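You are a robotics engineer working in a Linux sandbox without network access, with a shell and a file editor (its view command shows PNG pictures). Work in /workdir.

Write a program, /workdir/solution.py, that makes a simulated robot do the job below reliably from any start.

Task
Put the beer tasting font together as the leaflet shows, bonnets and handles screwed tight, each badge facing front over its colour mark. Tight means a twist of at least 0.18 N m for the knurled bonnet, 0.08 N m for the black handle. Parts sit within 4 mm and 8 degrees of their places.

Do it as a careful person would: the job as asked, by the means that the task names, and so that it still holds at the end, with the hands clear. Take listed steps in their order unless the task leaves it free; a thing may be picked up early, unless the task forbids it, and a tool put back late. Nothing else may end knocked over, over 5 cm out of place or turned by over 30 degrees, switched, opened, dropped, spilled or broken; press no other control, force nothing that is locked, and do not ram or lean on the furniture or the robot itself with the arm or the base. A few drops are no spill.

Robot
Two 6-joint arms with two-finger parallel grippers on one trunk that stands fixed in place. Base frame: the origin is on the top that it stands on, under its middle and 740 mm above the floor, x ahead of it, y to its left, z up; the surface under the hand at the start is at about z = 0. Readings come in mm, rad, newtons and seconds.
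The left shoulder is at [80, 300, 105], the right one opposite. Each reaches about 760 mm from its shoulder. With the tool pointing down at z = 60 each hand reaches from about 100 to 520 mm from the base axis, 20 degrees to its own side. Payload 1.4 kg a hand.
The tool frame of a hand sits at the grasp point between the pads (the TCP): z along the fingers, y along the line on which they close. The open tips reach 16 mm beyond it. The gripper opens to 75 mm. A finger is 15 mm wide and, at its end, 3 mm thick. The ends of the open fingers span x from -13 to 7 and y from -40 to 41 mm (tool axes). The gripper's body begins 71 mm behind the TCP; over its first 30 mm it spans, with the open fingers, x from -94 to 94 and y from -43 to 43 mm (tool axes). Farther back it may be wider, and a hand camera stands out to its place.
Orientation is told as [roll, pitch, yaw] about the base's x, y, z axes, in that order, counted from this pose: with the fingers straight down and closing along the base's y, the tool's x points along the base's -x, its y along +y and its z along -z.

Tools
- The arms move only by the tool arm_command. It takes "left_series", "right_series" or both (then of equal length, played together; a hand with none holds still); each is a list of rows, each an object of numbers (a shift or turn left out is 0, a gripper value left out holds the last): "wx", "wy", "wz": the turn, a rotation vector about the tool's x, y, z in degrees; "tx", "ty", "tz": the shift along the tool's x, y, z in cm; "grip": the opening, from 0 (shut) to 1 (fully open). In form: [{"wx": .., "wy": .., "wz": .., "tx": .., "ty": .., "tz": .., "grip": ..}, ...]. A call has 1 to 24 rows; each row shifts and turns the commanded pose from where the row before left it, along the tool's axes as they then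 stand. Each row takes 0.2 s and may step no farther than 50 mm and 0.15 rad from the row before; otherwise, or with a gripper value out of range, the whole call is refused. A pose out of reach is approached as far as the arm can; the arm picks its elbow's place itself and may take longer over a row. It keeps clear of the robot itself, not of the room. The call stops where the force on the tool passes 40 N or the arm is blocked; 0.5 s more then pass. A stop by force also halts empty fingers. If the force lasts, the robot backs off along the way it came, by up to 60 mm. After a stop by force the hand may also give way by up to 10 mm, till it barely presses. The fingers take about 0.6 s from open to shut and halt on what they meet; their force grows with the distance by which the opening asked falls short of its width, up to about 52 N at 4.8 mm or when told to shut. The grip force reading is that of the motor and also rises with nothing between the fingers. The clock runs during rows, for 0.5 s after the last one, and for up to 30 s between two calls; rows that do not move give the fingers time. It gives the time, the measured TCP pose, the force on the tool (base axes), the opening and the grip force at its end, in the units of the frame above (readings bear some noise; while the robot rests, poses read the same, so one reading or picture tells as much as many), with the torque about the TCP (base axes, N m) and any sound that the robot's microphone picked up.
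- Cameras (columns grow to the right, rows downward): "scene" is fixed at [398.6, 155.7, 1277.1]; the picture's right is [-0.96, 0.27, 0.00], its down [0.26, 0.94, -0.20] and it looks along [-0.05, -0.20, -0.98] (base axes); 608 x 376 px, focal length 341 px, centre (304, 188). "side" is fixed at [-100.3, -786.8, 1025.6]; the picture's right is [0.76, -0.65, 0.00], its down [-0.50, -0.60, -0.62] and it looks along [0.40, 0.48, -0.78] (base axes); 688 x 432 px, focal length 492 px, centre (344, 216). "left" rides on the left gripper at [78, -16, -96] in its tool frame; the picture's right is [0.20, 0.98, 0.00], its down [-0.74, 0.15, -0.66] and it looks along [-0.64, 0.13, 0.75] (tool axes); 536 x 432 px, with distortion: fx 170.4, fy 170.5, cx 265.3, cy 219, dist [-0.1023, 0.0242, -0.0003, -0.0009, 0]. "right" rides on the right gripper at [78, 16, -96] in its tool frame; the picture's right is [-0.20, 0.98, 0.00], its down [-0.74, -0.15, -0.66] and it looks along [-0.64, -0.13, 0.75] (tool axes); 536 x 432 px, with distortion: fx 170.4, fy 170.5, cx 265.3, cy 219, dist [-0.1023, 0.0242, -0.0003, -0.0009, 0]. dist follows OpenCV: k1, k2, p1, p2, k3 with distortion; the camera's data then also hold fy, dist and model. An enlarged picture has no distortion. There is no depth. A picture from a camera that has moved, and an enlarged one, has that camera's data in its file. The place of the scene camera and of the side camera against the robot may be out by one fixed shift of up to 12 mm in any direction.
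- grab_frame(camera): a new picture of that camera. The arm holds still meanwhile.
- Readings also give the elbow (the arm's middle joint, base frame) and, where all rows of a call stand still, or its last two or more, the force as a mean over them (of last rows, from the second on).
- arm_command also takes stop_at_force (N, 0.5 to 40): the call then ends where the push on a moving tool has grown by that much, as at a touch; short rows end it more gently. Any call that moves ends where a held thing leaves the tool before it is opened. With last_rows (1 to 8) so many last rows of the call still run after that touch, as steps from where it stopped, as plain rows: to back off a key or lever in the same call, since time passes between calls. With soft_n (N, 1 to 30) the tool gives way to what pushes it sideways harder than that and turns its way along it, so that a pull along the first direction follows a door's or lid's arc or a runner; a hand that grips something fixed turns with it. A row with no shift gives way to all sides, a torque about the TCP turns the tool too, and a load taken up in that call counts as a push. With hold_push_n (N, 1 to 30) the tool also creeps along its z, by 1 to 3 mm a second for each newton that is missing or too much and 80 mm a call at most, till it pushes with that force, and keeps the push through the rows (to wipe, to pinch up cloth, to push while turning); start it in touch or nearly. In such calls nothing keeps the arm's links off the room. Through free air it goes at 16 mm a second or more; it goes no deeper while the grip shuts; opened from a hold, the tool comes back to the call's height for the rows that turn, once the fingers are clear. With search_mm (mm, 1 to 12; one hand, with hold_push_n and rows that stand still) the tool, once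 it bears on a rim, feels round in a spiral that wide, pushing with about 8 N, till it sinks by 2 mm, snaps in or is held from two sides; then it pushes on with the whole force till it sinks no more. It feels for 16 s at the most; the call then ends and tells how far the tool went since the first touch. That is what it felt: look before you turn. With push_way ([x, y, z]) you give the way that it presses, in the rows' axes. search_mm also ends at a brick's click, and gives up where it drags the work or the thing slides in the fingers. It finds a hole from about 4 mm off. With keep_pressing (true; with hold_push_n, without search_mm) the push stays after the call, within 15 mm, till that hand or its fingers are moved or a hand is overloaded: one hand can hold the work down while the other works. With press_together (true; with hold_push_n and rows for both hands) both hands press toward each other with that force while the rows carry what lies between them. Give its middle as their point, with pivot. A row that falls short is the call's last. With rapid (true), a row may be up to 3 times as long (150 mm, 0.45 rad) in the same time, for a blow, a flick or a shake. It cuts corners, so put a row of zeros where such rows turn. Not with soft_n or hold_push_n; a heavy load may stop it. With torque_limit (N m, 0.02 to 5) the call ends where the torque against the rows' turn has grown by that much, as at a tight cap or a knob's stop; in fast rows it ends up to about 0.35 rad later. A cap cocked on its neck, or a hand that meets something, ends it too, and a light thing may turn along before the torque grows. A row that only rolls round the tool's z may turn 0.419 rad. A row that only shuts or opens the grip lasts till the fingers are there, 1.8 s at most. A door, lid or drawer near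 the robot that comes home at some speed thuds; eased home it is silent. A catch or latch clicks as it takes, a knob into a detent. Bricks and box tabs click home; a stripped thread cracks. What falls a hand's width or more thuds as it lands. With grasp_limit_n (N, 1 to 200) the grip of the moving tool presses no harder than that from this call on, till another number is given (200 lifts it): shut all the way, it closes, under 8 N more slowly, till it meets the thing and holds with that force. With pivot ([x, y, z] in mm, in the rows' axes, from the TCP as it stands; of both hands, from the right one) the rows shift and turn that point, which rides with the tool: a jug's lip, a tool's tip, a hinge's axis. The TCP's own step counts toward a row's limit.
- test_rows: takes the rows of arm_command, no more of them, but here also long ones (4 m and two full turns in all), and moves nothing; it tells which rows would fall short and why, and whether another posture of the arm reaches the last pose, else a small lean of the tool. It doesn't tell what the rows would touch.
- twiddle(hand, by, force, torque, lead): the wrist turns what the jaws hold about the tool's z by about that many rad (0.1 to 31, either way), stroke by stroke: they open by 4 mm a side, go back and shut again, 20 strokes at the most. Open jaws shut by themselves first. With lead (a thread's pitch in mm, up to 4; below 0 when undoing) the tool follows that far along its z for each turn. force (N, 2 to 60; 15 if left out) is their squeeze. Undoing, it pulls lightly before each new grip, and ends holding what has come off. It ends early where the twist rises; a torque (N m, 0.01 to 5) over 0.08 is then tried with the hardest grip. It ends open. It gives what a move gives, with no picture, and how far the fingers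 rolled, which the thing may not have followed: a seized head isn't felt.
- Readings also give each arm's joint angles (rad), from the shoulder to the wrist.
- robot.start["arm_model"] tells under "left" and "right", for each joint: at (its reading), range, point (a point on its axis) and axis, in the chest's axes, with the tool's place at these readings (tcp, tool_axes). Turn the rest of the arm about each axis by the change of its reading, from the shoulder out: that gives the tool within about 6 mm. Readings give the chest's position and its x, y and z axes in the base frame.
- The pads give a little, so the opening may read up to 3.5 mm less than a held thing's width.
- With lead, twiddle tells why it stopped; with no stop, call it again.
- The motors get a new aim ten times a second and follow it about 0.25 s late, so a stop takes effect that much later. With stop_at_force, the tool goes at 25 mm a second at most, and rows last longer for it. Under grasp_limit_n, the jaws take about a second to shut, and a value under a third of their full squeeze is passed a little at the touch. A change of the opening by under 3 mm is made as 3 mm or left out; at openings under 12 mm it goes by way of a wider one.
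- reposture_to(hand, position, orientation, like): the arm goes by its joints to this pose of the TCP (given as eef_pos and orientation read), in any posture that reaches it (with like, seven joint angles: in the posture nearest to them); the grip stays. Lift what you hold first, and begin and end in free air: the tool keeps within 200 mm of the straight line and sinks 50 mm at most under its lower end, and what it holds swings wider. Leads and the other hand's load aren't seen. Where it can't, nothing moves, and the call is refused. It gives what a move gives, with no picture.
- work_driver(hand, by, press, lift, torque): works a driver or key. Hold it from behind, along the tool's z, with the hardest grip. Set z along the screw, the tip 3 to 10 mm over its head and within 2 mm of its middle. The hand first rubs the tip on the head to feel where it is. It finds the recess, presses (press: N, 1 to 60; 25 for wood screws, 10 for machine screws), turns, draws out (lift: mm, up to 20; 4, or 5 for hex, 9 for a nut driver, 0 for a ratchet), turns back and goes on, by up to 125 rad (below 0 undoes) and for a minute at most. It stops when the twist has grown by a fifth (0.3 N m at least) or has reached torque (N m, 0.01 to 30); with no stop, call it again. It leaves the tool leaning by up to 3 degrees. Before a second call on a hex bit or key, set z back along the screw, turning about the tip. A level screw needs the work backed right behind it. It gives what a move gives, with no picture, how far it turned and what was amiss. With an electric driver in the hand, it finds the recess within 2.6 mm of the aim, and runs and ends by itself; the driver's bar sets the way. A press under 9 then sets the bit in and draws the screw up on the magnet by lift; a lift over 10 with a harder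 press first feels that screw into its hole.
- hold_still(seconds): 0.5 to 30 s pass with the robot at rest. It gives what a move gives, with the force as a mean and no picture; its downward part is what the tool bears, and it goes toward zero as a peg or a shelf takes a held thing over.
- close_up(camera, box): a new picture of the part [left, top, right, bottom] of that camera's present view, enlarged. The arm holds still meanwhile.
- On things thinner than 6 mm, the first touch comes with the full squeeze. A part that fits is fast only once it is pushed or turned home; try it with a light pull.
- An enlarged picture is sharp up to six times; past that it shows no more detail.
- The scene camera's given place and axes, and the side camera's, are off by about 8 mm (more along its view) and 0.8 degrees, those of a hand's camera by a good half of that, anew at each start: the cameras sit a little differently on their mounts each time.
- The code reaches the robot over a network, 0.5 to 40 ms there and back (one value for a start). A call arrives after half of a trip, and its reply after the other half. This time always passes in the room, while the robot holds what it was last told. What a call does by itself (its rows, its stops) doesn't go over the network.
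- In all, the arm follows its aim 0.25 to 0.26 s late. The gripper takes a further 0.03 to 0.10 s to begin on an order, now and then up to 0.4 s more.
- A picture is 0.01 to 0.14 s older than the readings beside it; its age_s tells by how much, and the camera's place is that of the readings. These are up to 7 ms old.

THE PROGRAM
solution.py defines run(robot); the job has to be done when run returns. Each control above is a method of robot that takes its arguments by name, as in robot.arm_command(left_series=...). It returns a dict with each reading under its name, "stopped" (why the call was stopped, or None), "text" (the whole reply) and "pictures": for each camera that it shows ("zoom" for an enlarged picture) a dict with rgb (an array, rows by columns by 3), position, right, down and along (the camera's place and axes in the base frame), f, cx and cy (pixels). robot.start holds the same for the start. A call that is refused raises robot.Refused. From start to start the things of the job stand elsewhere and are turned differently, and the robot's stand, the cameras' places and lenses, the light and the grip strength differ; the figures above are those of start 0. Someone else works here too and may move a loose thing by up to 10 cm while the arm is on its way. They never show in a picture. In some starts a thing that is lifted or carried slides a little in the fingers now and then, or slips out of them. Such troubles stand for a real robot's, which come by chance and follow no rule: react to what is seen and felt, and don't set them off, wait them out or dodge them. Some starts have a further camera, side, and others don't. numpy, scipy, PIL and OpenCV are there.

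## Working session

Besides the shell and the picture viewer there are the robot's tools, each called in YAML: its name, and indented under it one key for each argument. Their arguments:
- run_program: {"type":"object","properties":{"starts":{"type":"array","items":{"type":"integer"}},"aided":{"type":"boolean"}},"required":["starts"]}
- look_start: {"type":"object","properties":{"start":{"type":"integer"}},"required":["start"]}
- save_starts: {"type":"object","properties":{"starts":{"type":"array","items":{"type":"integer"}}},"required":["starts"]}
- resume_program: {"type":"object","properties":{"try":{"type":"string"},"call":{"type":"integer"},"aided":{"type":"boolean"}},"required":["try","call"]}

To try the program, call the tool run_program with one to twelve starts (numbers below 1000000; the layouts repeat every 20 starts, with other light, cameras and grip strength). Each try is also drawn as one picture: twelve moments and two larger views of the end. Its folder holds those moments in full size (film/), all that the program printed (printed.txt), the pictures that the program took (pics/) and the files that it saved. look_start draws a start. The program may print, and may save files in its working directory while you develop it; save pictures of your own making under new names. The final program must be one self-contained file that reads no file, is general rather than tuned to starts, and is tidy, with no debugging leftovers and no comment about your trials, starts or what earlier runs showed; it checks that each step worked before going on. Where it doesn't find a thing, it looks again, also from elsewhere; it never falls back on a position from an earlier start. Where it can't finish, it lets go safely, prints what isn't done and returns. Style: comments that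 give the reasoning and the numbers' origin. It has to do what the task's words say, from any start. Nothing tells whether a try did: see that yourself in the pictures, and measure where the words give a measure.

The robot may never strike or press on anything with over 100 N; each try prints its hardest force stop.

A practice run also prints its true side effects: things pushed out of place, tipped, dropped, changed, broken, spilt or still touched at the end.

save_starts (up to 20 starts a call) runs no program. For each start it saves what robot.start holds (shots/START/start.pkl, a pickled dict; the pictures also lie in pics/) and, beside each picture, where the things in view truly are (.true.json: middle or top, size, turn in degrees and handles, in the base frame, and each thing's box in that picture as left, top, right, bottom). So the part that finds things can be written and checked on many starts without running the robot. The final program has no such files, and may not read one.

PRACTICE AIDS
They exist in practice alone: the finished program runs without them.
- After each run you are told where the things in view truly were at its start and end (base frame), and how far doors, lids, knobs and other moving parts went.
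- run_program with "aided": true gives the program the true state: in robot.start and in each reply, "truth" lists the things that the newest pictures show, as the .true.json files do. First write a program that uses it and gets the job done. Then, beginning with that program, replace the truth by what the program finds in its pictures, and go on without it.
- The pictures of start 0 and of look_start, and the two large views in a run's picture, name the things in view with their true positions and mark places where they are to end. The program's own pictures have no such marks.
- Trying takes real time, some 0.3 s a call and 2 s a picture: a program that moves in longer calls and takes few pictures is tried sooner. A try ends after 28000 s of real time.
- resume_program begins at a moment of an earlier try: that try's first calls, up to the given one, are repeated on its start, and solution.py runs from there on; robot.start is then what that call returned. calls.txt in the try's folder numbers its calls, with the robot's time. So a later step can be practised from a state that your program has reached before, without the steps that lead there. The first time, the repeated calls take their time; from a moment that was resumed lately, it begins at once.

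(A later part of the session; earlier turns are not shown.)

run_program:
  starts: [62,63,65,67,68,69,70,71,76,78,79,75]

```text
start 62: the program ran to its end; ended at 1774 s after 1207 calls; force stops 0; side effects: none; picture: runs/041_start62/film.png
truly, at the start (base frame, mm): ball pin middle [336.0, -47.0, 43.0], turned -95.0 degrees; nylon washer middle [339.0, -2.0, 21.0], turned -95.0 degrees; yellow beer badge middle [250.0, -528.0, 48.0], turned -103.0 degrees; ball pin middle [410.0, -54.0, 43.0], turned -95.0 degrees; nylon washer middle [414.0, -9.0, 21.0], turned -95.0 degrees; blue beer badge middle [323.0, -545.0, 48.0], turned -103.0 degrees; ball pin middle [485.0, -60.0, 43.0], turned -95.0 degrees; nylon washer middle [489.0, -15.0, 21.0], turned -95.0 degrees; red beer badge middle [176.0, -512.0, 48.0], turned -103.0 degrees; narrow drip tray middle [336.0, 164.0, 11.0], turned 10.0 degrees; drip grid middle [314.0, -663.0, 7.0], turned 5.0 degrees; knurled bonnet middle [343.0, 42.0, 18.0], turned -95.0 degrees; black handle middle [192.0, -441.0, 48.0], turned -103.0 degrees; knurled bonnet middle [434.0, 40.0, 18.0], turned -158.0 degrees; black handle middle [265.0, -457.0, 48.0], turned -103.0 degrees; knurled bonnet middle [493.0, 29.0, 18.0], turned -95.0 degrees
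truly, at the end (base frame, mm): ball pin middle [355.0, -155.0, 205.0], turned -105.0 degrees; nylon washer middle [355.0, -155.0, 200.0], turned -122.0 degrees; yellow beer badge middle [445.0, -155.0, 237.0], turned -90.0 degrees; ball pin middle [355.0, -250.0, 205.0], turned -105.0 degrees; nylon washer middle [355.0, -250.0, 200.0], turned -104.0 degrees; blue beer badge middle [445.0, -250.0, 237.0], turned -90.0 degrees; ball pin middle [355.0, -345.0, 205.0], turned -90.0 degrees; nylon washer middle [355.0, -346.0, 200.0], turned -127.0 degrees; red beer badge middle [445.0, -345.0, 237.0], turned -90.0 degrees; narrow drip tray middle [336.0, -249.0, 19.0], turned -90.0 degrees; drip grid middle [337.0, -250.0, 31.0], turned 90.0 degrees; knurled bonnet middle [355.0, -155.0, 199.0], turned -134.0 degrees; black handle middle [355.0, -345.0, 262.0], turned -25.0 degrees; knurled bonnet middle [355.0, -250.0, 199.0], turned 161.0 degrees; black handle middle [355.0, -155.0, 262.0], turned -22.0 degrees; knurled bonnet middle [355.0, -345.0, 199.0], turned -134.0 degrees
The font is put together.

start 63: the program ran to its end; ended at 2834 s after 1692 calls; force stops 0; side effects: none; picture: runs/041_start63/film.png
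truly, at the start (base frame, mm): ball pin middle [303.0, 84.0, 43.0], turned -91.0 degrees; nylon washer middle [303.0, 129.0, 21.0], turned -91.0 degrees; yellow beer badge middle [355.0, -421.0, 48.0], turned -96.0 degrees; ball pin middle [378.0, 83.0, 43.0], turned -91.0 degrees; nylon washer middle [378.0, 128.0, 21.0], turned -91.0 degrees; blue beer badge middle [429.0, -429.0, 48.0], turned -96.0 degrees; ball pin middle [453.0, 82.0, 43.0], turned -91.0 degrees; nylon washer middle [453.0, 127.0, 21.0], turned -91.0 degrees; red beer badge middle [280.0, -413.0, 48.0], turned -96.0 degrees; narrow drip tray middle [304.0, 276.0, 11.0], turned 5.0 degrees; drip grid middle [329.0, -616.0, 7.0], turned -144.0 degrees; knurled bonnet middle [304.0, 173.0, 18.0], turned -91.0 degrees; black handle middle [289.0, -340.0, 48.0], turned -96.0 degrees; knurled bonnet middle [379.0, 172.0, 18.0], turned -91.0 degrees; black handle middle [363.0, -348.0, 48.0], turned -96.0 degrees; knurled bonnet middle [454.0, 171.0, 18.0], turned -91.0 degrees
truly, at the end (base frame, mm): ball pin middle [355.0, -55.0, 205.0], turned -105.0 degrees; yellow beer badge middle [445.0, -55.0, 237.0], turned -90.0 degrees; ball pin middle [355.0, -150.0, 205.0], turned -120.0 degrees; blue beer badge middle [445.0, -150.0, 237.0], turned -90.0 degrees; ball pin middle [355.0, -245.0, 205.0], turned -90.0 degrees; red beer badge middle [445.0, -245.0, 237.0], turned -90.0 degrees; narrow drip tray middle [336.0, -149.0, 19.0], turned -90.0 degrees; drip grid middle [337.0, -149.0, 31.0], turned -90.0 degrees; knurled bonnet middle [355.0, -55.0, 199.0], turned -120.0 degrees; black handle middle [355.0, -55.0, 262.0], turned -68.0 degrees; knurled bonnet middle [355.0, -150.0, 199.0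], turned -133.0 degrees; black handle middle [355.0, -150.0, 262.0], turned -47.0 degrees; knurled bonnet middle [355.0, -245.0, 199.0], turned -134.0 degrees; black handle middle [355.0, -245.0, 262.0], turned -74.0 degrees
The font is put together.

start 65: the program ran to its end; ended at 1950 s after 1257 calls; force stops 0; side effects: none; picture: runs/041_start65/film.png
truly, at the start (base frame, mm): ball pin middle [308.0, 48.0, 43.0], turned -91.0 degrees; nylon washer middle [309.0, 93.0, 21.0], turned -91.0 degrees; yellow beer badge middle [380.0, -428.0, 48.0], turned -90.0 degrees; ball pin middle [383.0, 47.0, 43.0], turned -91.0 degrees; nylon washer middle [384.0, 92.0, 21.0], turned -91.0 degrees; blue beer badge middle [455.0, -428.0, 48.0], turned -90.0 degrees; ball pin middle [458.0, 45.0, 43.0], turned -91.0 degrees; nylon washer middle [459.0, 90.0, 21.0], turned -91.0 degrees; red beer badge middle [305.0, -428.0, 48.0], turned -90.0 degrees; narrow drip tray middle [303.0, 310.0, 11.0], turned 59.0 degrees; drip grid middle [342.0, -616.0, 7.0], turned 131.0 degrees; knurled bonnet middle [310.0, 137.0, 18.0], turned -91.0 degrees; black handle middle [291.0, -371.0, 22.0], turned -69.0 degrees; knurled bonnet middle [385.0, 136.0, 18.0], turned -91.0 degrees; black handle middle [380.0, -355.0, 48.0], turned -90.0 degrees; knurled bonnet middle [460.0, 134.0, 18.0], turned -91.0 degrees
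truly, at the end (base frame, mm): ball pin middle [355.0, -55.0, 205.0], turned -89.0 degrees; yellow beer badge middle [445.0, -55.0, 237.0], turned -89.0 degrees; ball pin middle [355.0, -150.0, 205.0], turned -105.0 degrees; blue beer badge middle [445.0, -150.0, 237.0], turned -90.0 degrees; ball pin middle [355.0, -245.0, 205.0], turned -75.0 degrees; red beer badge middle [445.0, -245.0, 237.0], turned -90.0 degrees; narrow drip tray middle [336.0, -149.0, 19.0], turned -90.0 degrees; drip grid middle [337.0, -148.0, 31.0], turned -90.0 degrees; knurled bonnet middle [355.0, -55.0, 199.0], turned -118.0 degrees; black handle middle [355.0, -245.0, 262.0], turned -156.0 degrees; knurled bonnet middle [355.0, -245.0, 199.0], turned -121.0 degrees; black handle middle [355.0, -55.0, 262.0], turned -25.0 degrees; knurled bonnet middle [355.0, -150.0, 199.0], turned -105.0 degrees; black handle middle [355.0, -150.0, 262.0], turned -41.0 degrees
The font is put together.

start 67: the program ran to its end; ended at 2458 s after 1422 calls; force stops 0; side effects: none; picture: runs/041_start67/film.png
truly, at the start (base frame, mm): ball pin middle [257.0, 115.0, 43.0], turned -97.0 degrees; nylon washer middle [262.0, 160.0, 21.0], turned -97.0 degrees; yellow beer badge middle [329.0, -371.0, 48.0], turned -95.0 degrees; ball pin middle [331.0, 106.0, 43.0], turned -97.0 degrees; nylon washer middle [337.0, 151.0, 21.0], turned -97.0 degrees; blue beer badge middle [404.0, -378.0, 48.0], turned -95.0 degrees; ball pin middle [406.0, 97.0, 43.0], turned -97.0 degrees; nylon washer middle [411.0, 141.0, 21.0], turned -97.0 degrees; red beer badge middle [254.0, -364.0, 48.0], turned -95.0 degrees; narrow drip tray middle [324.0, 298.0, 11.0], turned 7.0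 degrees; drip grid middle [391.0, -616.0, 7.0], turned -98.0 degrees; knurled bonnet middle [268.0, 203.0, 18.0], turned -97.0 degrees; black handle middle [204.0, -289.0, 12.0], turned -28.0 degrees; knurled bonnet middle [342.0, 194.0, 18.0], turned -97.0 degrees; black handle middle [336.0, -298.0, 48.0], turned -95.0 degrees; knurled bonnet middle [417.0, 185.0, 18.0], turned -97.0 degrees
truly, at the end (base frame, mm): yellow beer badge middle [328.0, -371.0, 48.0], turned -95.0 degrees; blue beer badge middle [403.0, -378.0, 48.0], turned -95.0 degrees; ball pin middle [305.0, -195.0, 205.0], turned -75.0 degrees; red beer badge middle [254.0, -364.0, 48.0], turned -95.0 degrees; narrow drip tray middle [286.0, -99.0, 19.0], turned -90.0 degrees; drip grid middle [287.0, -98.0, 31.0], turned 90.0 degrees; knurled bonnet middle [305.0, -100.0, 199.0], turned -132.0 degrees; black handle middle [204.0, -289.0, 12.0], turned -28.0 degrees; knurled bonnet middle [305.0, -5.0, 199.0], turned -138.0 degrees; black handle middle [305.0, -5.0, 262.0], turned -41.0 degrees; knurled bonnet middle [305.0, -195.0, 199.0], turned -88.0 degrees; black handle middle [310.0, -93.0, 259.0], turned -43.0 degrees
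Stopped, as the handle is nowhere to be seen. Not done: the handles, the badges

start 68: the program ran to its end; ended at 2180 s after 1495 calls; force stops 0; side effects: none; picture: runs/041_start68/film.png
truly, at the start (base frame, mm): ball pin middle [255.0, 157.0, 43.0], turned -81.0 degrees; nylon washer middle [248.0, 201.0, 21.0], turned -81.0 degrees; yellow beer badge middle [408.0, -317.0, 48.0], turned -89.0 degrees; ball pin middle [329.0, 169.0, 43.0], turned -81.0 degrees; nylon washer middle [322.0, 213.0, 21.0], turned -81.0 degrees; blue beer badge middle [483.0, -316.0, 48.0], turned -89.0 degrees; ball pin middle [403.0, 181.0, 43.0], turned -81.0 degrees; nylon washer middle [396.0, 225.0, 21.0], turned -81.0 degrees; red beer badge middle [333.0, -318.0, 48.0], turned -89.0 degrees; narrow drip tray middle [271.0, 387.0, 11.0], turned 16.0 degrees; drip grid middle [361.0, -504.0, 7.0], turned 151.0 degrees; knurled bonnet middle [241.0, 245.0, 18.0], turned -81.0 degrees; black handle middle [333.0, -245.0, 48.0], turned -89.0 degrees; knurled bonnet middle [315.0, 257.0, 18.0], turned -81.0 degrees; black handle middle [425.0, -247.0, 22.0], turned -116.0 degrees; knurled bonnet middle [378.0, 270.0, 18.0], turned -114.0 degrees
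truly, at the end (base frame, mm): ball pin middle [355.0, 45.0, 205.0], turned -89.0 degrees; yellow beer badge middle [445.0, 45.0, 237.0], turned -89.0 degrees; blue beer badge middle [445.0, -50.0, 237.0], turned -90.0 degrees; ball pin middle [355.0, -50.0, 205.0], turned -105.0 degrees; red beer badge middle [445.0, -145.0, 237.0], turned -90.0 degrees; narrow drip tray middle [336.0, -49.0, 19.0], turned -90.0 degrees; drip grid middle [337.0, -50.0, 31.0], turned -90.0 degrees; knurled bonnet middle [355.0, -50.0, 199.0], turned -117.0 degrees; black handle middle [355.0, 45.0, 262.0], turned -55.0 degrees; knurled bonnet middle [355.0, 45.0, 199.0], turned -133.0 degrees; black handle middle [355.0, -145.0, 262.0], turned -153.0 degrees; knurled bonnet middle [355.0, -145.0, 199.0], turned 135.0 degrees; black handle middle [355.0, -50.0, 262.0], turned -43.0 degrees
The font is put together.

start 69: the program ran to its end; ended at 1951 s after 1300 calls; force stops 0; side effects: none; picture: runs/041_start69/film.png
truly, at the start (base frame, mm): ball pin middle [274.0, 59.0, 43.0], turned -91.0 degrees; nylon washer middle [275.0, 104.0, 21.0], turned -91.0 degrees; yellow beer badge middle [437.0, -447.0, 48.0], turned -91.0 degrees; ball pin middle [349.0, 57.0, 43.0], turned -91.0 degrees; nylon washer middle [350.0, 102.0, 21.0], turned -91.0 degrees; blue beer badge middle [512.0, -448.0, 48.0], turned -91.0 degrees; ball pin middle [424.0, 56.0, 43.0], turned -91.0 degrees; nylon washer middle [425.0, 101.0, 21.0], turned -91.0 degrees; red beer badge middle [362.0, -446.0, 48.0], turned -91.0 degrees; narrow drip tray middle [359.0, 349.0, 11.0], turned 8.0 degrees; drip grid middle [232.0, -554.0, 7.0], turned -169.0 degrees; knurled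 bonnet middle [276.0, 148.0, 18.0], turned -91.0 degrees; black handle middle [363.0, -373.0, 48.0], turned -91.0 degrees; knurled bonnet middle [351.0, 146.0, 18.0], turned -91.0 degrees; black handle middle [438.0, -374.0, 48.0], turned -91.0 degrees; knurled bonnet middle [444.0, 161.0, 18.0], turned 19.0 degrees
truly, at the end (base frame, mm): ball pin middle [355.0, -55.0, 205.0], turned -90.0 degrees; nylon washer middle [356.0, -55.0, 200.0], turned -106.0 degrees; yellow beer badge middle [445.0, -55.0, 237.0], turned -90.0 degrees; ball pin middle [355.0, -150.0, 205.0], turned -120.0 degrees; nylon washer middle [355.0, -150.0, 200.0], turned -121.0 degrees; blue beer badge middle [445.0, -150.0, 237.0], turned -89.0 degrees; ball pin middle [355.0, -245.0, 205.0], turned -105.0 degrees; nylon washer middle [355.0, -245.0, 200.0], turned -105.0 degrees; red beer badge middle [445.0, -245.0, 237.0], turned -90.0 degrees; narrow drip tray middle [336.0, -149.0, 19.0], turned -90.0 degrees; drip grid middle [337.0, -149.0, 31.0], turned -90.0 degrees; knurled bonnet middle [355.0, -55.0, 199.0], turned -121.0 degrees; black handle middle [355.0, -55.0, 262.0], turned -27.0 degrees; knurled bonnet middle [355.0, -150.0, 199.0], turned -105.0 degrees; black handle middle [355.0, -150.0, 262.0], turned -39.0 degrees; knurled bonnet middle [355.0, -245.0, 199.0], turned -148.0 degrees
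The font is put together.

start 70: the program ran to its end; ended at 2039 s after 1297 calls; force stops 0; side effects: none; picture: runs/041_start70/film.png
truly, at the start (base frame, mm): ball pin middle [301.0, 118.0, 43.0], turned -88.0 degrees; nylon washer middle [300.0, 163.0, 21.0], turned -88.0 degrees; yellow beer badge middle [316.0, -378.0, 48.0], turned -89.0 degrees; ball pin middle [376.0, 121.0, 43.0], turned -88.0 degrees; nylon washer middle [375.0, 166.0, 21.0], turned -88.0 degrees; blue beer badge middle [391.0, -377.0, 48.0], turned -89.0 degrees; ball pin middle [451.0, 123.0, 43.0], turned -88.0 degrees; nylon washer middle [450.0, 168.0, 21.0], turned -88.0 degrees; red beer badge middle [241.0, -379.0, 48.0], turned -89.0 degrees; narrow drip tray middle [318.0, 346.0, 11.0], turned 169.0 degrees; drip grid middle [360.0, -538.0, 7.0], turned 176.0 degrees; knurled bonnet middle [299.0, 207.0, 18.0], turned -88.0 degrees; black handle middle [240.0, -306.0, 48.0], turned -89.0 degrees; knurled bonnet middle [358.0, 227.0, 18.0], turned 3.0 degrees; black handle middle [315.0, -305.0, 48.0], turned -89.0 degrees; knurled bonnet middle [448.0, 212.0, 18.0], turned -88.0 degrees
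truly, at the end (base frame, mm): ball pin middle [305.0, -5.0, 205.0], turned -89.0 degrees; yellow beer badge middle [395.0, -5.0, 237.0], turned -90.0 degrees; ball pin middle [305.0, -100.0, 205.0], turned -118.0 degrees; blue beer badge middle [395.0, -100.0, 237.0], turned -90.0 degrees; ball pin middle [305.0, -195.0, 205.0], turned -60.0 degrees; red beer badge middle [395.0, -195.0, 237.0], turned -90.0 degrees; narrow drip tray middle [286.0, -99.0, 19.0], turned 90.0 degrees; drip grid middle [287.0, -97.0, 31.0], turned -90.0 degrees; knurled bonnet middle [305.0, -100.0, 199.0], turned -133.0 degrees; black handle middle [305.0, -5.0, 262.0], turned -56.0 degrees; knurled bonnet middle [305.0, -5.0, 199.0], turned -45.0 degrees; black handle middle [305.0, -195.0, 262.0], turned -37.0 degrees; knurled bonnet middle [305.0, -195.0, 199.0], turned 168.0 degrees; black handle middle [305.0, -100.0, 262.0], turned -22.0 degrees
The font is put together.

start 71: the program ran to its end; ended at 2708 s after 1483 calls; force stops 0; side effects: none; picture: runs/041_start71/film.png
truly, at the start (base frame, mm): ball pin middle [242.0, 177.0, 43.0], turned -74.0 degrees; nylon washer middle [229.0, 221.0, 21.0], turned -74.0 degrees; yellow beer badge middle [277.0, -326.0, 48.0], turned -91.0 degrees; ball pin middle [314.0, 199.0, 43.0], turned -74.0 degrees; nylon washer middle [301.0, 242.0, 21.0], turned -74.0 degrees; blue beer badge middle [352.0, -327.0, 48.0], turned -91.0 degrees; ball pin middle [385.0, 220.0, 43.0], turned -74.0 degrees; nylon washer middle [373.0, 263.0, 21.0], turned -74.0 degrees; red beer badge middle [203.0, -324.0, 48.0], turned -91.0 degrees; narrow drip tray middle [270.0, 418.0, 11.0], turned -11.0 degrees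; drip grid middle [247.0, -489.0, 7.0], turned 139.0 degrees; knurled bonnet middle [213.0, 278.0, 18.0], turned -118.0 degrees; black handle middle [204.0, -251.0, 48.0], turned -91.0 degrees; knurled bonnet middle [288.0, 284.0, 18.0], turned -74.0 degrees; black handle middle [279.0, -253.0, 48.0], turned -91.0 degrees; knurled bonnet middle [360.0, 305.0, 18.0], turned -74.0 degrees
truly, at the end (base frame, mm): ball pin middle [305.0, -145.0, 205.0], turned -104.0 degrees; yellow beer badge middle [277.0, -326.0, 48.0], turned -91.0 degrees; ball pin middle [306.0, -49.0, 205.0], turned 88.0 degrees; blue beer badge middle [352.0, -327.0, 48.0], turned -91.0 degrees; ball pin middle [305.0, 45.0, 205.0], turned -104.0 degrees; red beer badge middle [202.0, -324.0, 48.0], turned -91.0 degrees; narrow drip tray middle [286.0, -49.0, 19.0], turned -90.0 degrees; drip grid middle [287.0, -49.0, 31.0], turned -90.0 degrees; knurled bonnet middle [305.0, 45.0, 199.0], turned -149.0 degrees; black handle middle [305.0, 45.0, 262.0], turned -52.0 degrees; knurled bonnet middle [305.0, -145.0, 199.0], turned -158.0 degrees; black handle middle [311.0, -45.0, 259.0], turned 8.0 degrees; knurled bonnet middle [305.0, -50.0, 199.0], turned -151.0 degrees; black handle middle [354.0, -254.0, 48.0], turned -91.0 degrees
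Stopped, as the handle is nowhere to be seen. Not done: the handles, the badges

start 76: the program ran to its end; ended at 2078 s after 1384 calls; force stops 0; side effects: none; picture: runs/041_start76/film.png
truly, at the start (base frame, mm): ball pin middle [279.0, 139.0, 43.0], turned -83.0 degrees; nylon washer middle [273.0, 184.0, 21.0], turned -83.0 degrees; yellow beer badge middle [282.0, -330.0, 48.0], turned -98.0 degrees; ball pin middle [353.0, 149.0, 43.0], turned -83.0 degrees; nylon washer middle [348.0, 194.0, 21.0], turned -83.0 degrees; blue beer badge middle [356.0, -341.0, 48.0], turned -98.0 degrees; ball pin middle [428.0, 158.0, 43.0], turned -83.0 degrees; nylon washer middle [422.0, 203.0, 21.0], turned -83.0 degrees; red beer badge middle [207.0, -319.0, 48.0], turned -98.0 degrees; narrow drip tray middle [346.0, 384.0, 11.0], turned -164.0 degrees; drip grid middle [268.0, -433.0, 7.0], turned -1.0 degrees; knurled bonnet middle [268.0, 228.0, 18.0], turned -83.0 degrees; black handle middle [218.0, -247.0, 48.0], turned -98.0 degrees; knurled bonnet middle [342.0, 237.0, 18.0], turned -83.0 degrees; black handle middle [292.0, -258.0, 48.0], turned -98.0 degrees; knurled bonnet middle [417.0, 247.0, 18.0], turned -83.0 degrees
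truly, at the end (base frame, mm): ball pin middle [355.0, 45.0, 205.0], turned -90.0 degrees; yellow beer badge middle [445.0, 45.0, 237.0], turned -89.0 degrees; ball pin middle [355.0, -50.0, 205.0], turned -90.0 degrees; blue beer badge middle [445.0, -50.0, 237.0], turned -90.0 degrees; ball pin middle [355.0, -145.0, 205.0], turned -45.0 degrees; red beer badge middle [445.0, -145.0, 237.0], turned -90.0 degrees; narrow drip tray middle [336.0, -51.0, 19.0], turned 90.0 degrees; drip grid middle [337.0, -51.0, 31.0], turned 90.0 degrees; knurled bonnet middle [355.0, 45.0, 199.0], turned -133.0 degrees; black handle middle [355.0, -50.0, 262.0], turned -73.0 degrees; knurled bonnet middle [355.0, -50.0, 199.0], turned -133.0 degrees; black handle middle [355.0, 45.0, 262.0], turned -70.0 degrees; knurled bonnet middle [355.0, -145.0, 199.0], turned 168.0 degrees; black handle middle [355.0, -145.0, 262.0], turned -57.0 degrees
The font is put together.

start 78: the program ran to its end; ended at 2317 s after 1418 calls; force stops 0; side effects: none; picture: runs/041_start78/film.png
truly, at the start (base frame, mm): ball pin middle [161.0, 152.0, 43.0], turned -105.0 degrees; nylon washer middle [173.0, 196.0, 21.0], turned -105.0 degrees; yellow beer badge middle [323.0, -388.0, 48.0], turned -92.0 degrees; ball pin middle [234.0, 133.0, 43.0], turned -105.0 degrees; nylon washer middle [245.0, 177.0, 21.0], turned -105.0 degrees; blue beer badge middle [398.0, -391.0, 48.0], turned -92.0 degrees; ball pin middle [306.0, 114.0, 43.0], turned -105.0 degrees; nylon washer middle [318.0, 158.0, 21.0], turned -105.0 degrees; red beer badge middle [248.0, -385.0, 48.0], turned -92.0 degrees; narrow drip tray middle [276.0, 374.0, 11.0], turned -172.0 degrees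; drip grid middle [272.0, -523.0, 7.0], turned -10.0 degrees; knurled bonnet middle [184.0, 238.0, 18.0], turned -105.0 degrees; black handle middle [251.0, -312.0, 48.0], turned -92.0 degrees; knurled bonnet middle [271.0, 219.0, 18.0], turned 157.0 degrees; black handle middle [339.0, -299.0, 21.0], turned 48.0 degrees; knurled bonnet middle [329.0, 200.0, 18.0], turned -105.0 degrees
truly, at the end (base frame, mm): ball pin middle [255.0, -195.0, 205.0], turned 180.0 degrees; nylon washer middle [256.0, -195.0, 200.0], turned 165.0 degrees; yellow beer badge middle [345.0, -5.0, 237.0], turned -89.0 degrees; ball pin middle [255.0, -5.0, 205.0], turned -105.0 degrees; nylon washer middle [254.0, -5.0, 200.0], turned -104.0 degrees; blue beer badge middle [345.0, -100.0, 237.0], turned -91.0 degrees; ball pin middle [255.0, -100.0, 205.0], turned -119.0 degrees; nylon washer middle [255.0, -101.0, 200.0], turned -105.0 degrees; red beer badge middle [345.0, -195.0, 237.0], turned -89.0 degrees; narrow drip tray middle [236.0, -99.0, 19.0], turned 90.0 degrees; drip grid middle [237.0, -100.0, 31.0], turned 90.0 degrees; knurled bonnet middle [255.0, -195.0, 199.0], turned -180.0 degrees; black handle middle [255.0, -5.0, 262.0], turned 5.0 degrees; knurled bonnet middle [255.0, -100.0, 199.0], turned 141.0 degrees; black handle middle [255.0, -195.0, 262.0], turned -80.0 degrees; knurled bonnet middle [255.0, -5.0, 199.0], turned -161.0 degrees
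The font is put together.

start 79: the program ran to its end; ended at 2574 s after 1749 calls; force stops 0; side effects: none; picture: runs/041_start79/film.png
truly, at the start (base frame, mm): ball pin middle [240.0, 120.0, 43.0], turned -100.0 degrees; nylon washer middle [248.0, 164.0, 21.0], turned -100.0 degrees; yellow beer badge middle [386.0, -392.0, 48.0], turned -73.0 degrees; ball pin middle [314.0, 107.0, 43.0], turned -100.0 degrees; nylon washer middle [321.0, 151.0, 21.0], turned -100.0 degrees; blue beer badge middle [458.0, -369.0, 48.0], turned -73.0 degrees; ball pin middle [387.0, 94.0, 43.0], turned -100.0 degrees; nylon washer middle [395.0, 138.0, 21.0], turned -100.0 degrees; red beer badge middle [314.0, -415.0, 48.0], turned -73.0 degrees; narrow drip tray middle [308.0, 321.0, 11.0], turned -14.0 degrees; drip grid middle [404.0, -564.0, 7.0], turned -161.0 degrees; knurled bonnet middle [255.0, 208.0, 18.0], turned -100.0 degrees; black handle middle [293.0, -345.0, 48.0], turned -73.0 degrees; knurled bonnet middle [329.0, 195.0, 18.0], turned -100.0 degrees; black handle middle [364.0, -322.0, 48.0], turned -73.0 degrees; knurled bonnet middle [403.0, 182.0, 18.0], turned -100.0 degrees
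truly, at the end (base frame, mm): ball pin middle [355.0, -5.0, 205.0], turned -121.0 degrees; yellow beer badge middle [343.0, -374.0, 14.0], turned -165.0 degrees; ball pin middle [355.0, -100.0, 205.0], turned -136.0 degrees; blue beer badge middle [449.0, -372.0, 48.0], turned -74.0 degrees; ball pin middle [355.0, -195.0, 205.0], turned -120.0 degrees; red beer badge middle [445.0, -195.0, 237.0], turned -90.0 degrees; narrow drip tray middle [336.0, -99.0, 19.0], turned -90.0 degrees; drip grid middle [337.0, -100.0, 31.0], turned -90.0 degrees; knurled bonnet middle [355.0, -5.0, 199.0], turned -132.0 degrees; black handle middle [355.0, -100.0, 262.0], turned -23.0 degrees; knurled bonnet middle [355.0, -100.0, 199.0], turned -163.0 degrees; black handle middle [355.0, -5.0, 262.0], turned -26.0 degrees; knurled bonnet middle [355.0, -195.0, 199.0], turned -145.0 degrees; black handle middle [355.0, -195.0, 262.0], turned 178.0 degrees
Stopped, as no arm can bring the yellow badge to its place. Not done: the badges

start 75: the program ran to its end; ended at 2291 s after 1336 calls; force stops 0; side effects: none; picture: runs/041_start75/film.png
truly, at the start (base frame, mm): ball pin middle [305.0, 194.0, 43.0], turned -88.0 degrees; nylon washer middle [303.0, 239.0, 21.0], turned -88.0 degrees; yellow beer badge middle [380.0, -278.0, 48.0], turned -90.0 degrees; ball pin middle [380.0, 196.0, 43.0], turned -88.0 degrees; nylon washer middle [378.0, 241.0, 21.0], turned -88.0 degrees; blue beer badge middle [455.0, -278.0, 48.0], turned -90.0 degrees; ball pin middle [455.0, 199.0, 43.0], turned -88.0 degrees; nylon washer middle [453.0, 244.0, 21.0], turned -88.0 degrees; red beer badge middle [305.0, -278.0, 48.0], turned -90.0 degrees; narrow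 drip tray middle [405.0, 455.0, 11.0], turned -148.0 degrees; drip grid middle [375.0, -438.0, 7.0], turned 149.0 degrees; knurled bonnet middle [302.0, 283.0, 18.0], turned -88.0 degrees; black handle middle [305.0, -205.0, 48.0], turned -90.0 degrees; knurled bonnet middle [377.0, 285.0, 18.0], turned -88.0 degrees; black handle middle [362.0, -183.0, 22.0], turned 47.0 degrees; knurled bonnet middle [452.0, 288.0, 18.0], turned -88.0 degrees
truly, at the end (base frame, mm): ball pin middle [356.0, 0.0, 205.0], turned -106.0 degrees; yellow beer badge middle [380.0, -278.0, 48.0], turned -90.0 degrees; blue beer badge middle [455.0, -278.0, 48.0], turned -90.0 degrees; ball pin middle [355.0, -95.0, 205.0], turned -135.0 degrees; red beer badge middle [305.0, -278.0, 48.0], turned -90.0 degrees; narrow drip tray middle [336.0, 1.0, 19.0], turned 90.0 degrees; drip grid middle [337.0, 2.0, 31.0], turned -90.0 degrees; knurled bonnet middle [355.0, 0.0, 199.0], turned -150.0 degrees; black handle middle [355.0, 95.0, 262.0], turned -58.0 degrees; knurled bonnet middle [355.0, 95.0, 199.0], turned -135.0 degrees; black handle middle [362.0, -183.0, 21.0], turned 50.0 degrees; knurled bonnet middle [355.0, -95.0, 199.0], turned -133.0 degrees; black handle middle [362.0, 3.0, 259.0], turned -44.0 degrees
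Stopped, as the handle is nowhere to be seen. Not done: the handles, the badges
```

```bash
cd /workdir && ./lt 041_start{62,63,65,67,68,69,70,71,76,78,79,75} 2>&1 | cut -c1-420
```

```text
== 041_start62
[71] missing ['bonnet']; [82] found bonnet [423.57 39.68 17.3 ]; [132] riding None [0.6 0.22 0.2 ]; [144] riding None [0.67 0.22 0.25]; [198] riding None [0.67 0.57 0.35 0.39 0.3 0.33]; (rub x15) [1134] slid handle board -1 0.44; 
== 041_start63
[79] missing []; [134] riding 1 [0.32 0.33 0.36]; [162] riding 1 [0.35 0.23 0.41]; [189] riding 1 [0.39 0.22 0.46]; [214] riding 1 [0.34 0.22 0.41]; [242] riding 1 [0.4 0.22 0.49]; [268] riding 1 [0.34 0.21 0.39]; [285] riding 1 [0.34 0.27 0.47]; [310] riding 1 [0.32 0.2 0.41]; [338] riding 1 [0.42 0.24 0.46]; [362] riding 1 [0.38 0.22 0.47]; [386] riding 1 [0.37 0.21 0.48]; [410] riding 1 [0.4 0.22 0.45]; [435] ridi
== 041_start65
[79] missing ['handle']; [86] found handle [304.2 -365.69 21.67]; [140] riding None [0.49 0.38 0.3 ]; [153] riding None [0.6 0.21 0.28]; [219] riding None [0.63 0.52 0.29 0.33 0.32 0.32]; [402] slid parts board 3 0.57; [445] slid parts board 2 0.19; [1134] slid handle board 0 0.49; (rub x6) [1174] slid handle board -3 0.59; [1219] slid handle board 0 0.5; (rub x4)
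== 041_start67
[79] missing ['handle']; [125] found handle [190.71 -276.28 11.9 ]; [175] riding None [0.47 0.43 0.39]; [198] riding None [0.66 0.36 0.41]; [259] riding None [0.78 0.63 0.38 0.42 0.43 0.46]; (rub x12) [1059] the handle is not where it was put; [1248] the handle is nowhere to be seen; [1420] the handle is nowhere to be seen; 
== 041_start68
[79] missing ['bonnet', 'handle']; [85] found bonnet [385.18 261.85 16.97]; [95] found handle [425.95 -253.9 21.48]; [149] riding -1 [0.39 0.44 0.21]; [162] riding None [0.47 0.18 0.2 ]; [228] riding None [0.58 0.48 0.35 0.34 0.32 0.35]; (rub x19) [383] the washer does not go in; (rub x12) [408] the washer does not go in; (rub x12) [435] the washer does not go in; [449] the washer does not go in; [452] found washer [
== 041_start69
[79] missing ['bonnet']; [91] found bonnet [458.72 167.34 15.42]; [142] riding None [0.34 0.34 0.25]; [158] riding None [0.62 0.22 0.22]; [224] riding None [0.7 0.62 0.32 0.36 0.39 0.39]; [346] slid parts board 5 0.55; [462] the bonnet is not where it was; [465] slid parts board -4 0.66; [468] found bonnet [288.23 156. 17.68]; [753] the bonnet is not where it was put; [760] found bonnet [229.25 -167.17 7.65]; (rub x5
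== 041_start70
[79] missing ['bonnet']; [90] found bonnet [356.21 206.61 16.16]; [143] riding None [0.38 0.23 0.2 ]; [159] riding None [0.56 0.23 0.24]; [220] riding -1 [0.5 0.3 0.69 0.65 0.29 0.31]; [247] riding None [0.64 0.58 0.31 0.34 0.38 0.33]; [476] slid parts board -2 0.58; [885] slid handle board 4 0.43; 
== 041_start71
[77] missing ['bonnet', 'handle']; [87] found bonnet [217.56 283.11 16.35]; [93] found handle [216.5 -244.47 48.37]; [93] no arm can bring the tray to its place; [106] found tray [269.9 421.67 11. ]; [156] riding -1 [0.27 0.46 0.28]; [180] riding None [0.51 0.24 0.27]; [194] slid grid 60 0.66; [243] riding None [0.7 0.6 0.34 0.36 0.38 0.4 ]; [1119] screwed 0 1826; [1119] the handle does not get tight; [1122] the hand
== 041_start76
[79] missing []; [133] riding -1 [0.47 0.6 0.23]; [146] riding None [0.68 0.22 0.21]; [213] riding None [0.77 0.63 0.34 0.38 0.37 0.41]; (rub x18) [357] the pin does not go in; (rub x2) [514] slid parts board -76 0.51; [623] slid parts board 76 0.36; [623] the bonnet is not where it was; [639] found bonnet [352.93 232.08 17.13]; [770] slid parts board 1 0.42; [919] slid handle board -2 0.57; (rub x12)
== 041_start78
[79] missing ['bonnet', 'handle', 'handle']; [90] found bonnet [271.3 236.93 16.97]; [101] found handle [399.82 -299.57 48.64]; [104] found handle [401.56 -299.37 47.67]; [150] riding None [0.59 0.43 0.4 ]; [174] riding None [0.66 0.38 0.45]; [236] riding None [0.74 0.63 0.38 0.4 0.44 0.41]; (rub x2) [1069] the handle is not where it was; [1076] found handle [339.22 -284.63 24.2 ]; [1090] there is no free way for the
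== 041_start79
[79] missing ['handle']; [86] found handle [425.45 -303.22 20.69]; [95] the tray is not where it was; [108] found tray [415.21 329.32 11. ]; [159] riding None [0.58 0.35 0.26]; [171] riding None [0.52 0.26 0.23]; [258] riding None [0.67 0.56 0.33 0.32 0.35 0.34]; (rub x4) [1111] the handle is not where it was put; [1118] found handle [200.07 -7.64 10.73]; [1139] stopped stopped in row 4 (left hand): the held thing le
== 041_start75
[77] missing ['handle']; [84] found handle [363.99 -173.88 19.35]; [135] riding -1 [0.37 0.46 0.29]; [159] riding None [0.59 0.21 0.25]; [226] riding None [0.69 0.58 0.32 0.35 0.36 0.37]; (rub x8) [448] slid parts board 3 0.56; (rub x1) [976] the handle is not where it was put; [1167] the handle is nowhere to be seen; [1333] the handle is nowhere to be seen; 
```

```bash
cd /workdir && ./lg 041_start67 1000 1066 -m | cut -c1-260 | tail -50; ls runs/041_start67/fits | grep -E "_10[3-5][0-9]_"
```

```text
[1002] turn 96 955 True [-0.09, -0.06, 0.07] [-6.4, -0.1, -0.8] [0.99 0.21 1.38]
[1006] turn 95 1051 True [-0.09, 0.13, 0.07] [-3.6, 0.5, 0.1] [0.19 1.33 1.58]
[1010] stopped stopped in row 5 (left hand): the torque grew by the amount asked; the commanded pose is now the measured one
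[1010] turn 32 1083 False [0.04, 0.06, -0.13] [-0.5, 0.9, 0.0] [0.91 -0.03 0.93]
[1014] stopped stopped in row 2 (left hand): the torque grew by the amount asked; the commanded pose is now the measured one
[1014] turn 1 1084 False [-0.26, -0.16, -0.15] [-1.0, 6.9, -1.2] [0.11 0.66 3.32]
[1017] screwed 2 1084
[1017] checkpoint 1017
[1017] carry handle right final 0.99 [0.6 0. 66.3 0. 2.4 0. ] 0 #246boa.79/76^2 #247han.80/88 #248boa.92/147 #249han.77/137 #250boa.86/181 #251han.73/151 #252han.62/74 #253fon.66/276 #254han.37/59 #255han.38/61
[1043] over [-0.18 0.05 17.34]
[1045] second look 0.49 #256fon.66/280 #257han.48/66
[1046] over [0.31 0.2 14.11]
[1047] down [0. 0. 0.] [0.29 0.16 9.14] [1.0, -1.0, 1.7]
[1048] down [0. 0. 0.] [0.68 -0.27 3.62] [-2.0, -0.8, -4.8]
[1049] down [0. 0. 0.] [-0.18 0.31 -2.53] [1.2, 0.8, 1.1] #258fon.61/214 #259han.34/64 #260fon.72/256 #261han.09/14 #262fon.73/213 #263han.32/67
[1059] TROUBLE the handle is not where it was put #264fon.77/295 #265han.33/15^2 #266han.19/11 #267han.37/21 #268han.10/8
250_1031_right_handleboard.jpg
251_1031_right_handle.jpg
252_1036_right_handle.jpg
253_1039_right_font.jpg
254_1039_right_handle.jpg
255_1039_right_handle.jpg
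256_1045_right_font.jpg
257_1045_right_handle.jpg
258_1053_right_font.jpg
259_1053_right_handle.jpg
260_1056_right_font.jpg
261_1056_right_handle.jpg
262_1059_right_font.jpg
263_1059_right_handle.jpg
```

```bash
cd /workdir && ./vf 041_start67 .8 257 259 261 263; ./lg 041_start71 1040 1125 -m | cut -c1-200 | tail -42
```

```text
[1043] turn 87 348 True [0.08, 0.02, 0.1] [-1.8, -5.8, -0.3] [4.35 0.44 1.95]
[1047] turn 86 434 True [0.1, 0.11, 0.15] [-2.3, -6.4, -0.4] [3.61 0.72 0.42]
[1051] turn 87 521 True [0.12, 0.08, 0.14] [-0.7, -3.5, 0.4] [4.43 0.72 2.11]
[1055] turn 87 608 True [0.07, 0.09, 0.09] [-1.4, -3.7, 0.3] [4.95 1.46 1.14]
[1059] turn 87 695 True [0.12, 0.02, 0.06] [-2.1, -1.5, 0.6] [4.65 0.78 2. ]
[1063] turn 87 782 True [0.04, 0.14, 0.11] [0.4, -0.4, 2.7] [3.92 1.26 1.93]
[1067] turn 87 869 True [0.08, 0.1, 0.1] [-1.0, -3.6, 0.4] [3.84 0.46 0.88]
[1071] turn 87 956 True [0.11, 0.0, 0.12] [-2.0, -4.7, -0.3] [3.65 0.47 1.64]
[1075] turn 87 1043 True [0.16, 0.09, 0.09] [-0.7, -3.1, 0.3] [3.77 0.8 1.01]
[1081] turn 87 1130 True [0.06, 0.03, 0.07] [-0.9, -2.4, 0.4] [3.33 0.13 0.99]
[1086] turn 86 1216 True [0.1, 0.1, 0.09] [-2.9, -4.4, 0.5] [3.43 1.44 1.27]
[1090] turn 87 1303 True [0.07, 0.03, 0.14] [-0.7, -4.0, 0.3] [3.83 0.69 0.4 ]
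[1095] turn 88 1391 True [0.1, 0.02, 0.09] [-1.8, -3.4, -0.7] [3.92 1.31 0.43]
[1099] turn 87 1478 True [0.07, 0.1, 0.12] [0.5, 0.5, 4.4] [3.35 -0.12 1.41]
[1103] turn 87 1565 True [0.1, 0.05, 0.12] [-0.3, -5.0, 0.1] [4.44 1.65 1.19]
[1107] turn 87 1652 True [0.11, 0.01, 0.03] [-3.9, -4.8, 0.6] [2.82 0.65 0.09]
[1111] turn 87 1739 True [0.13, 0.13, 0.09] [-1.6, -5.9, 0.5] [3.09 1.95 0.69]
[1115] turn 87 1826 True [0.1, 0.02, 0.09] [-2.2, -3.7, -0.4] [3.46 0.38 0.33]
[1119] screwed 0 1826
[1119] TROUBLE the handle does not get tight
[1119] carry handle right final 1.0 [0.6 0. 66.3 0. 2.4 0. ] 0 #242fon.57/191^2 #243han.29/43
[1122] TROUBLE the handle is not where it was #244fon.65/295
```

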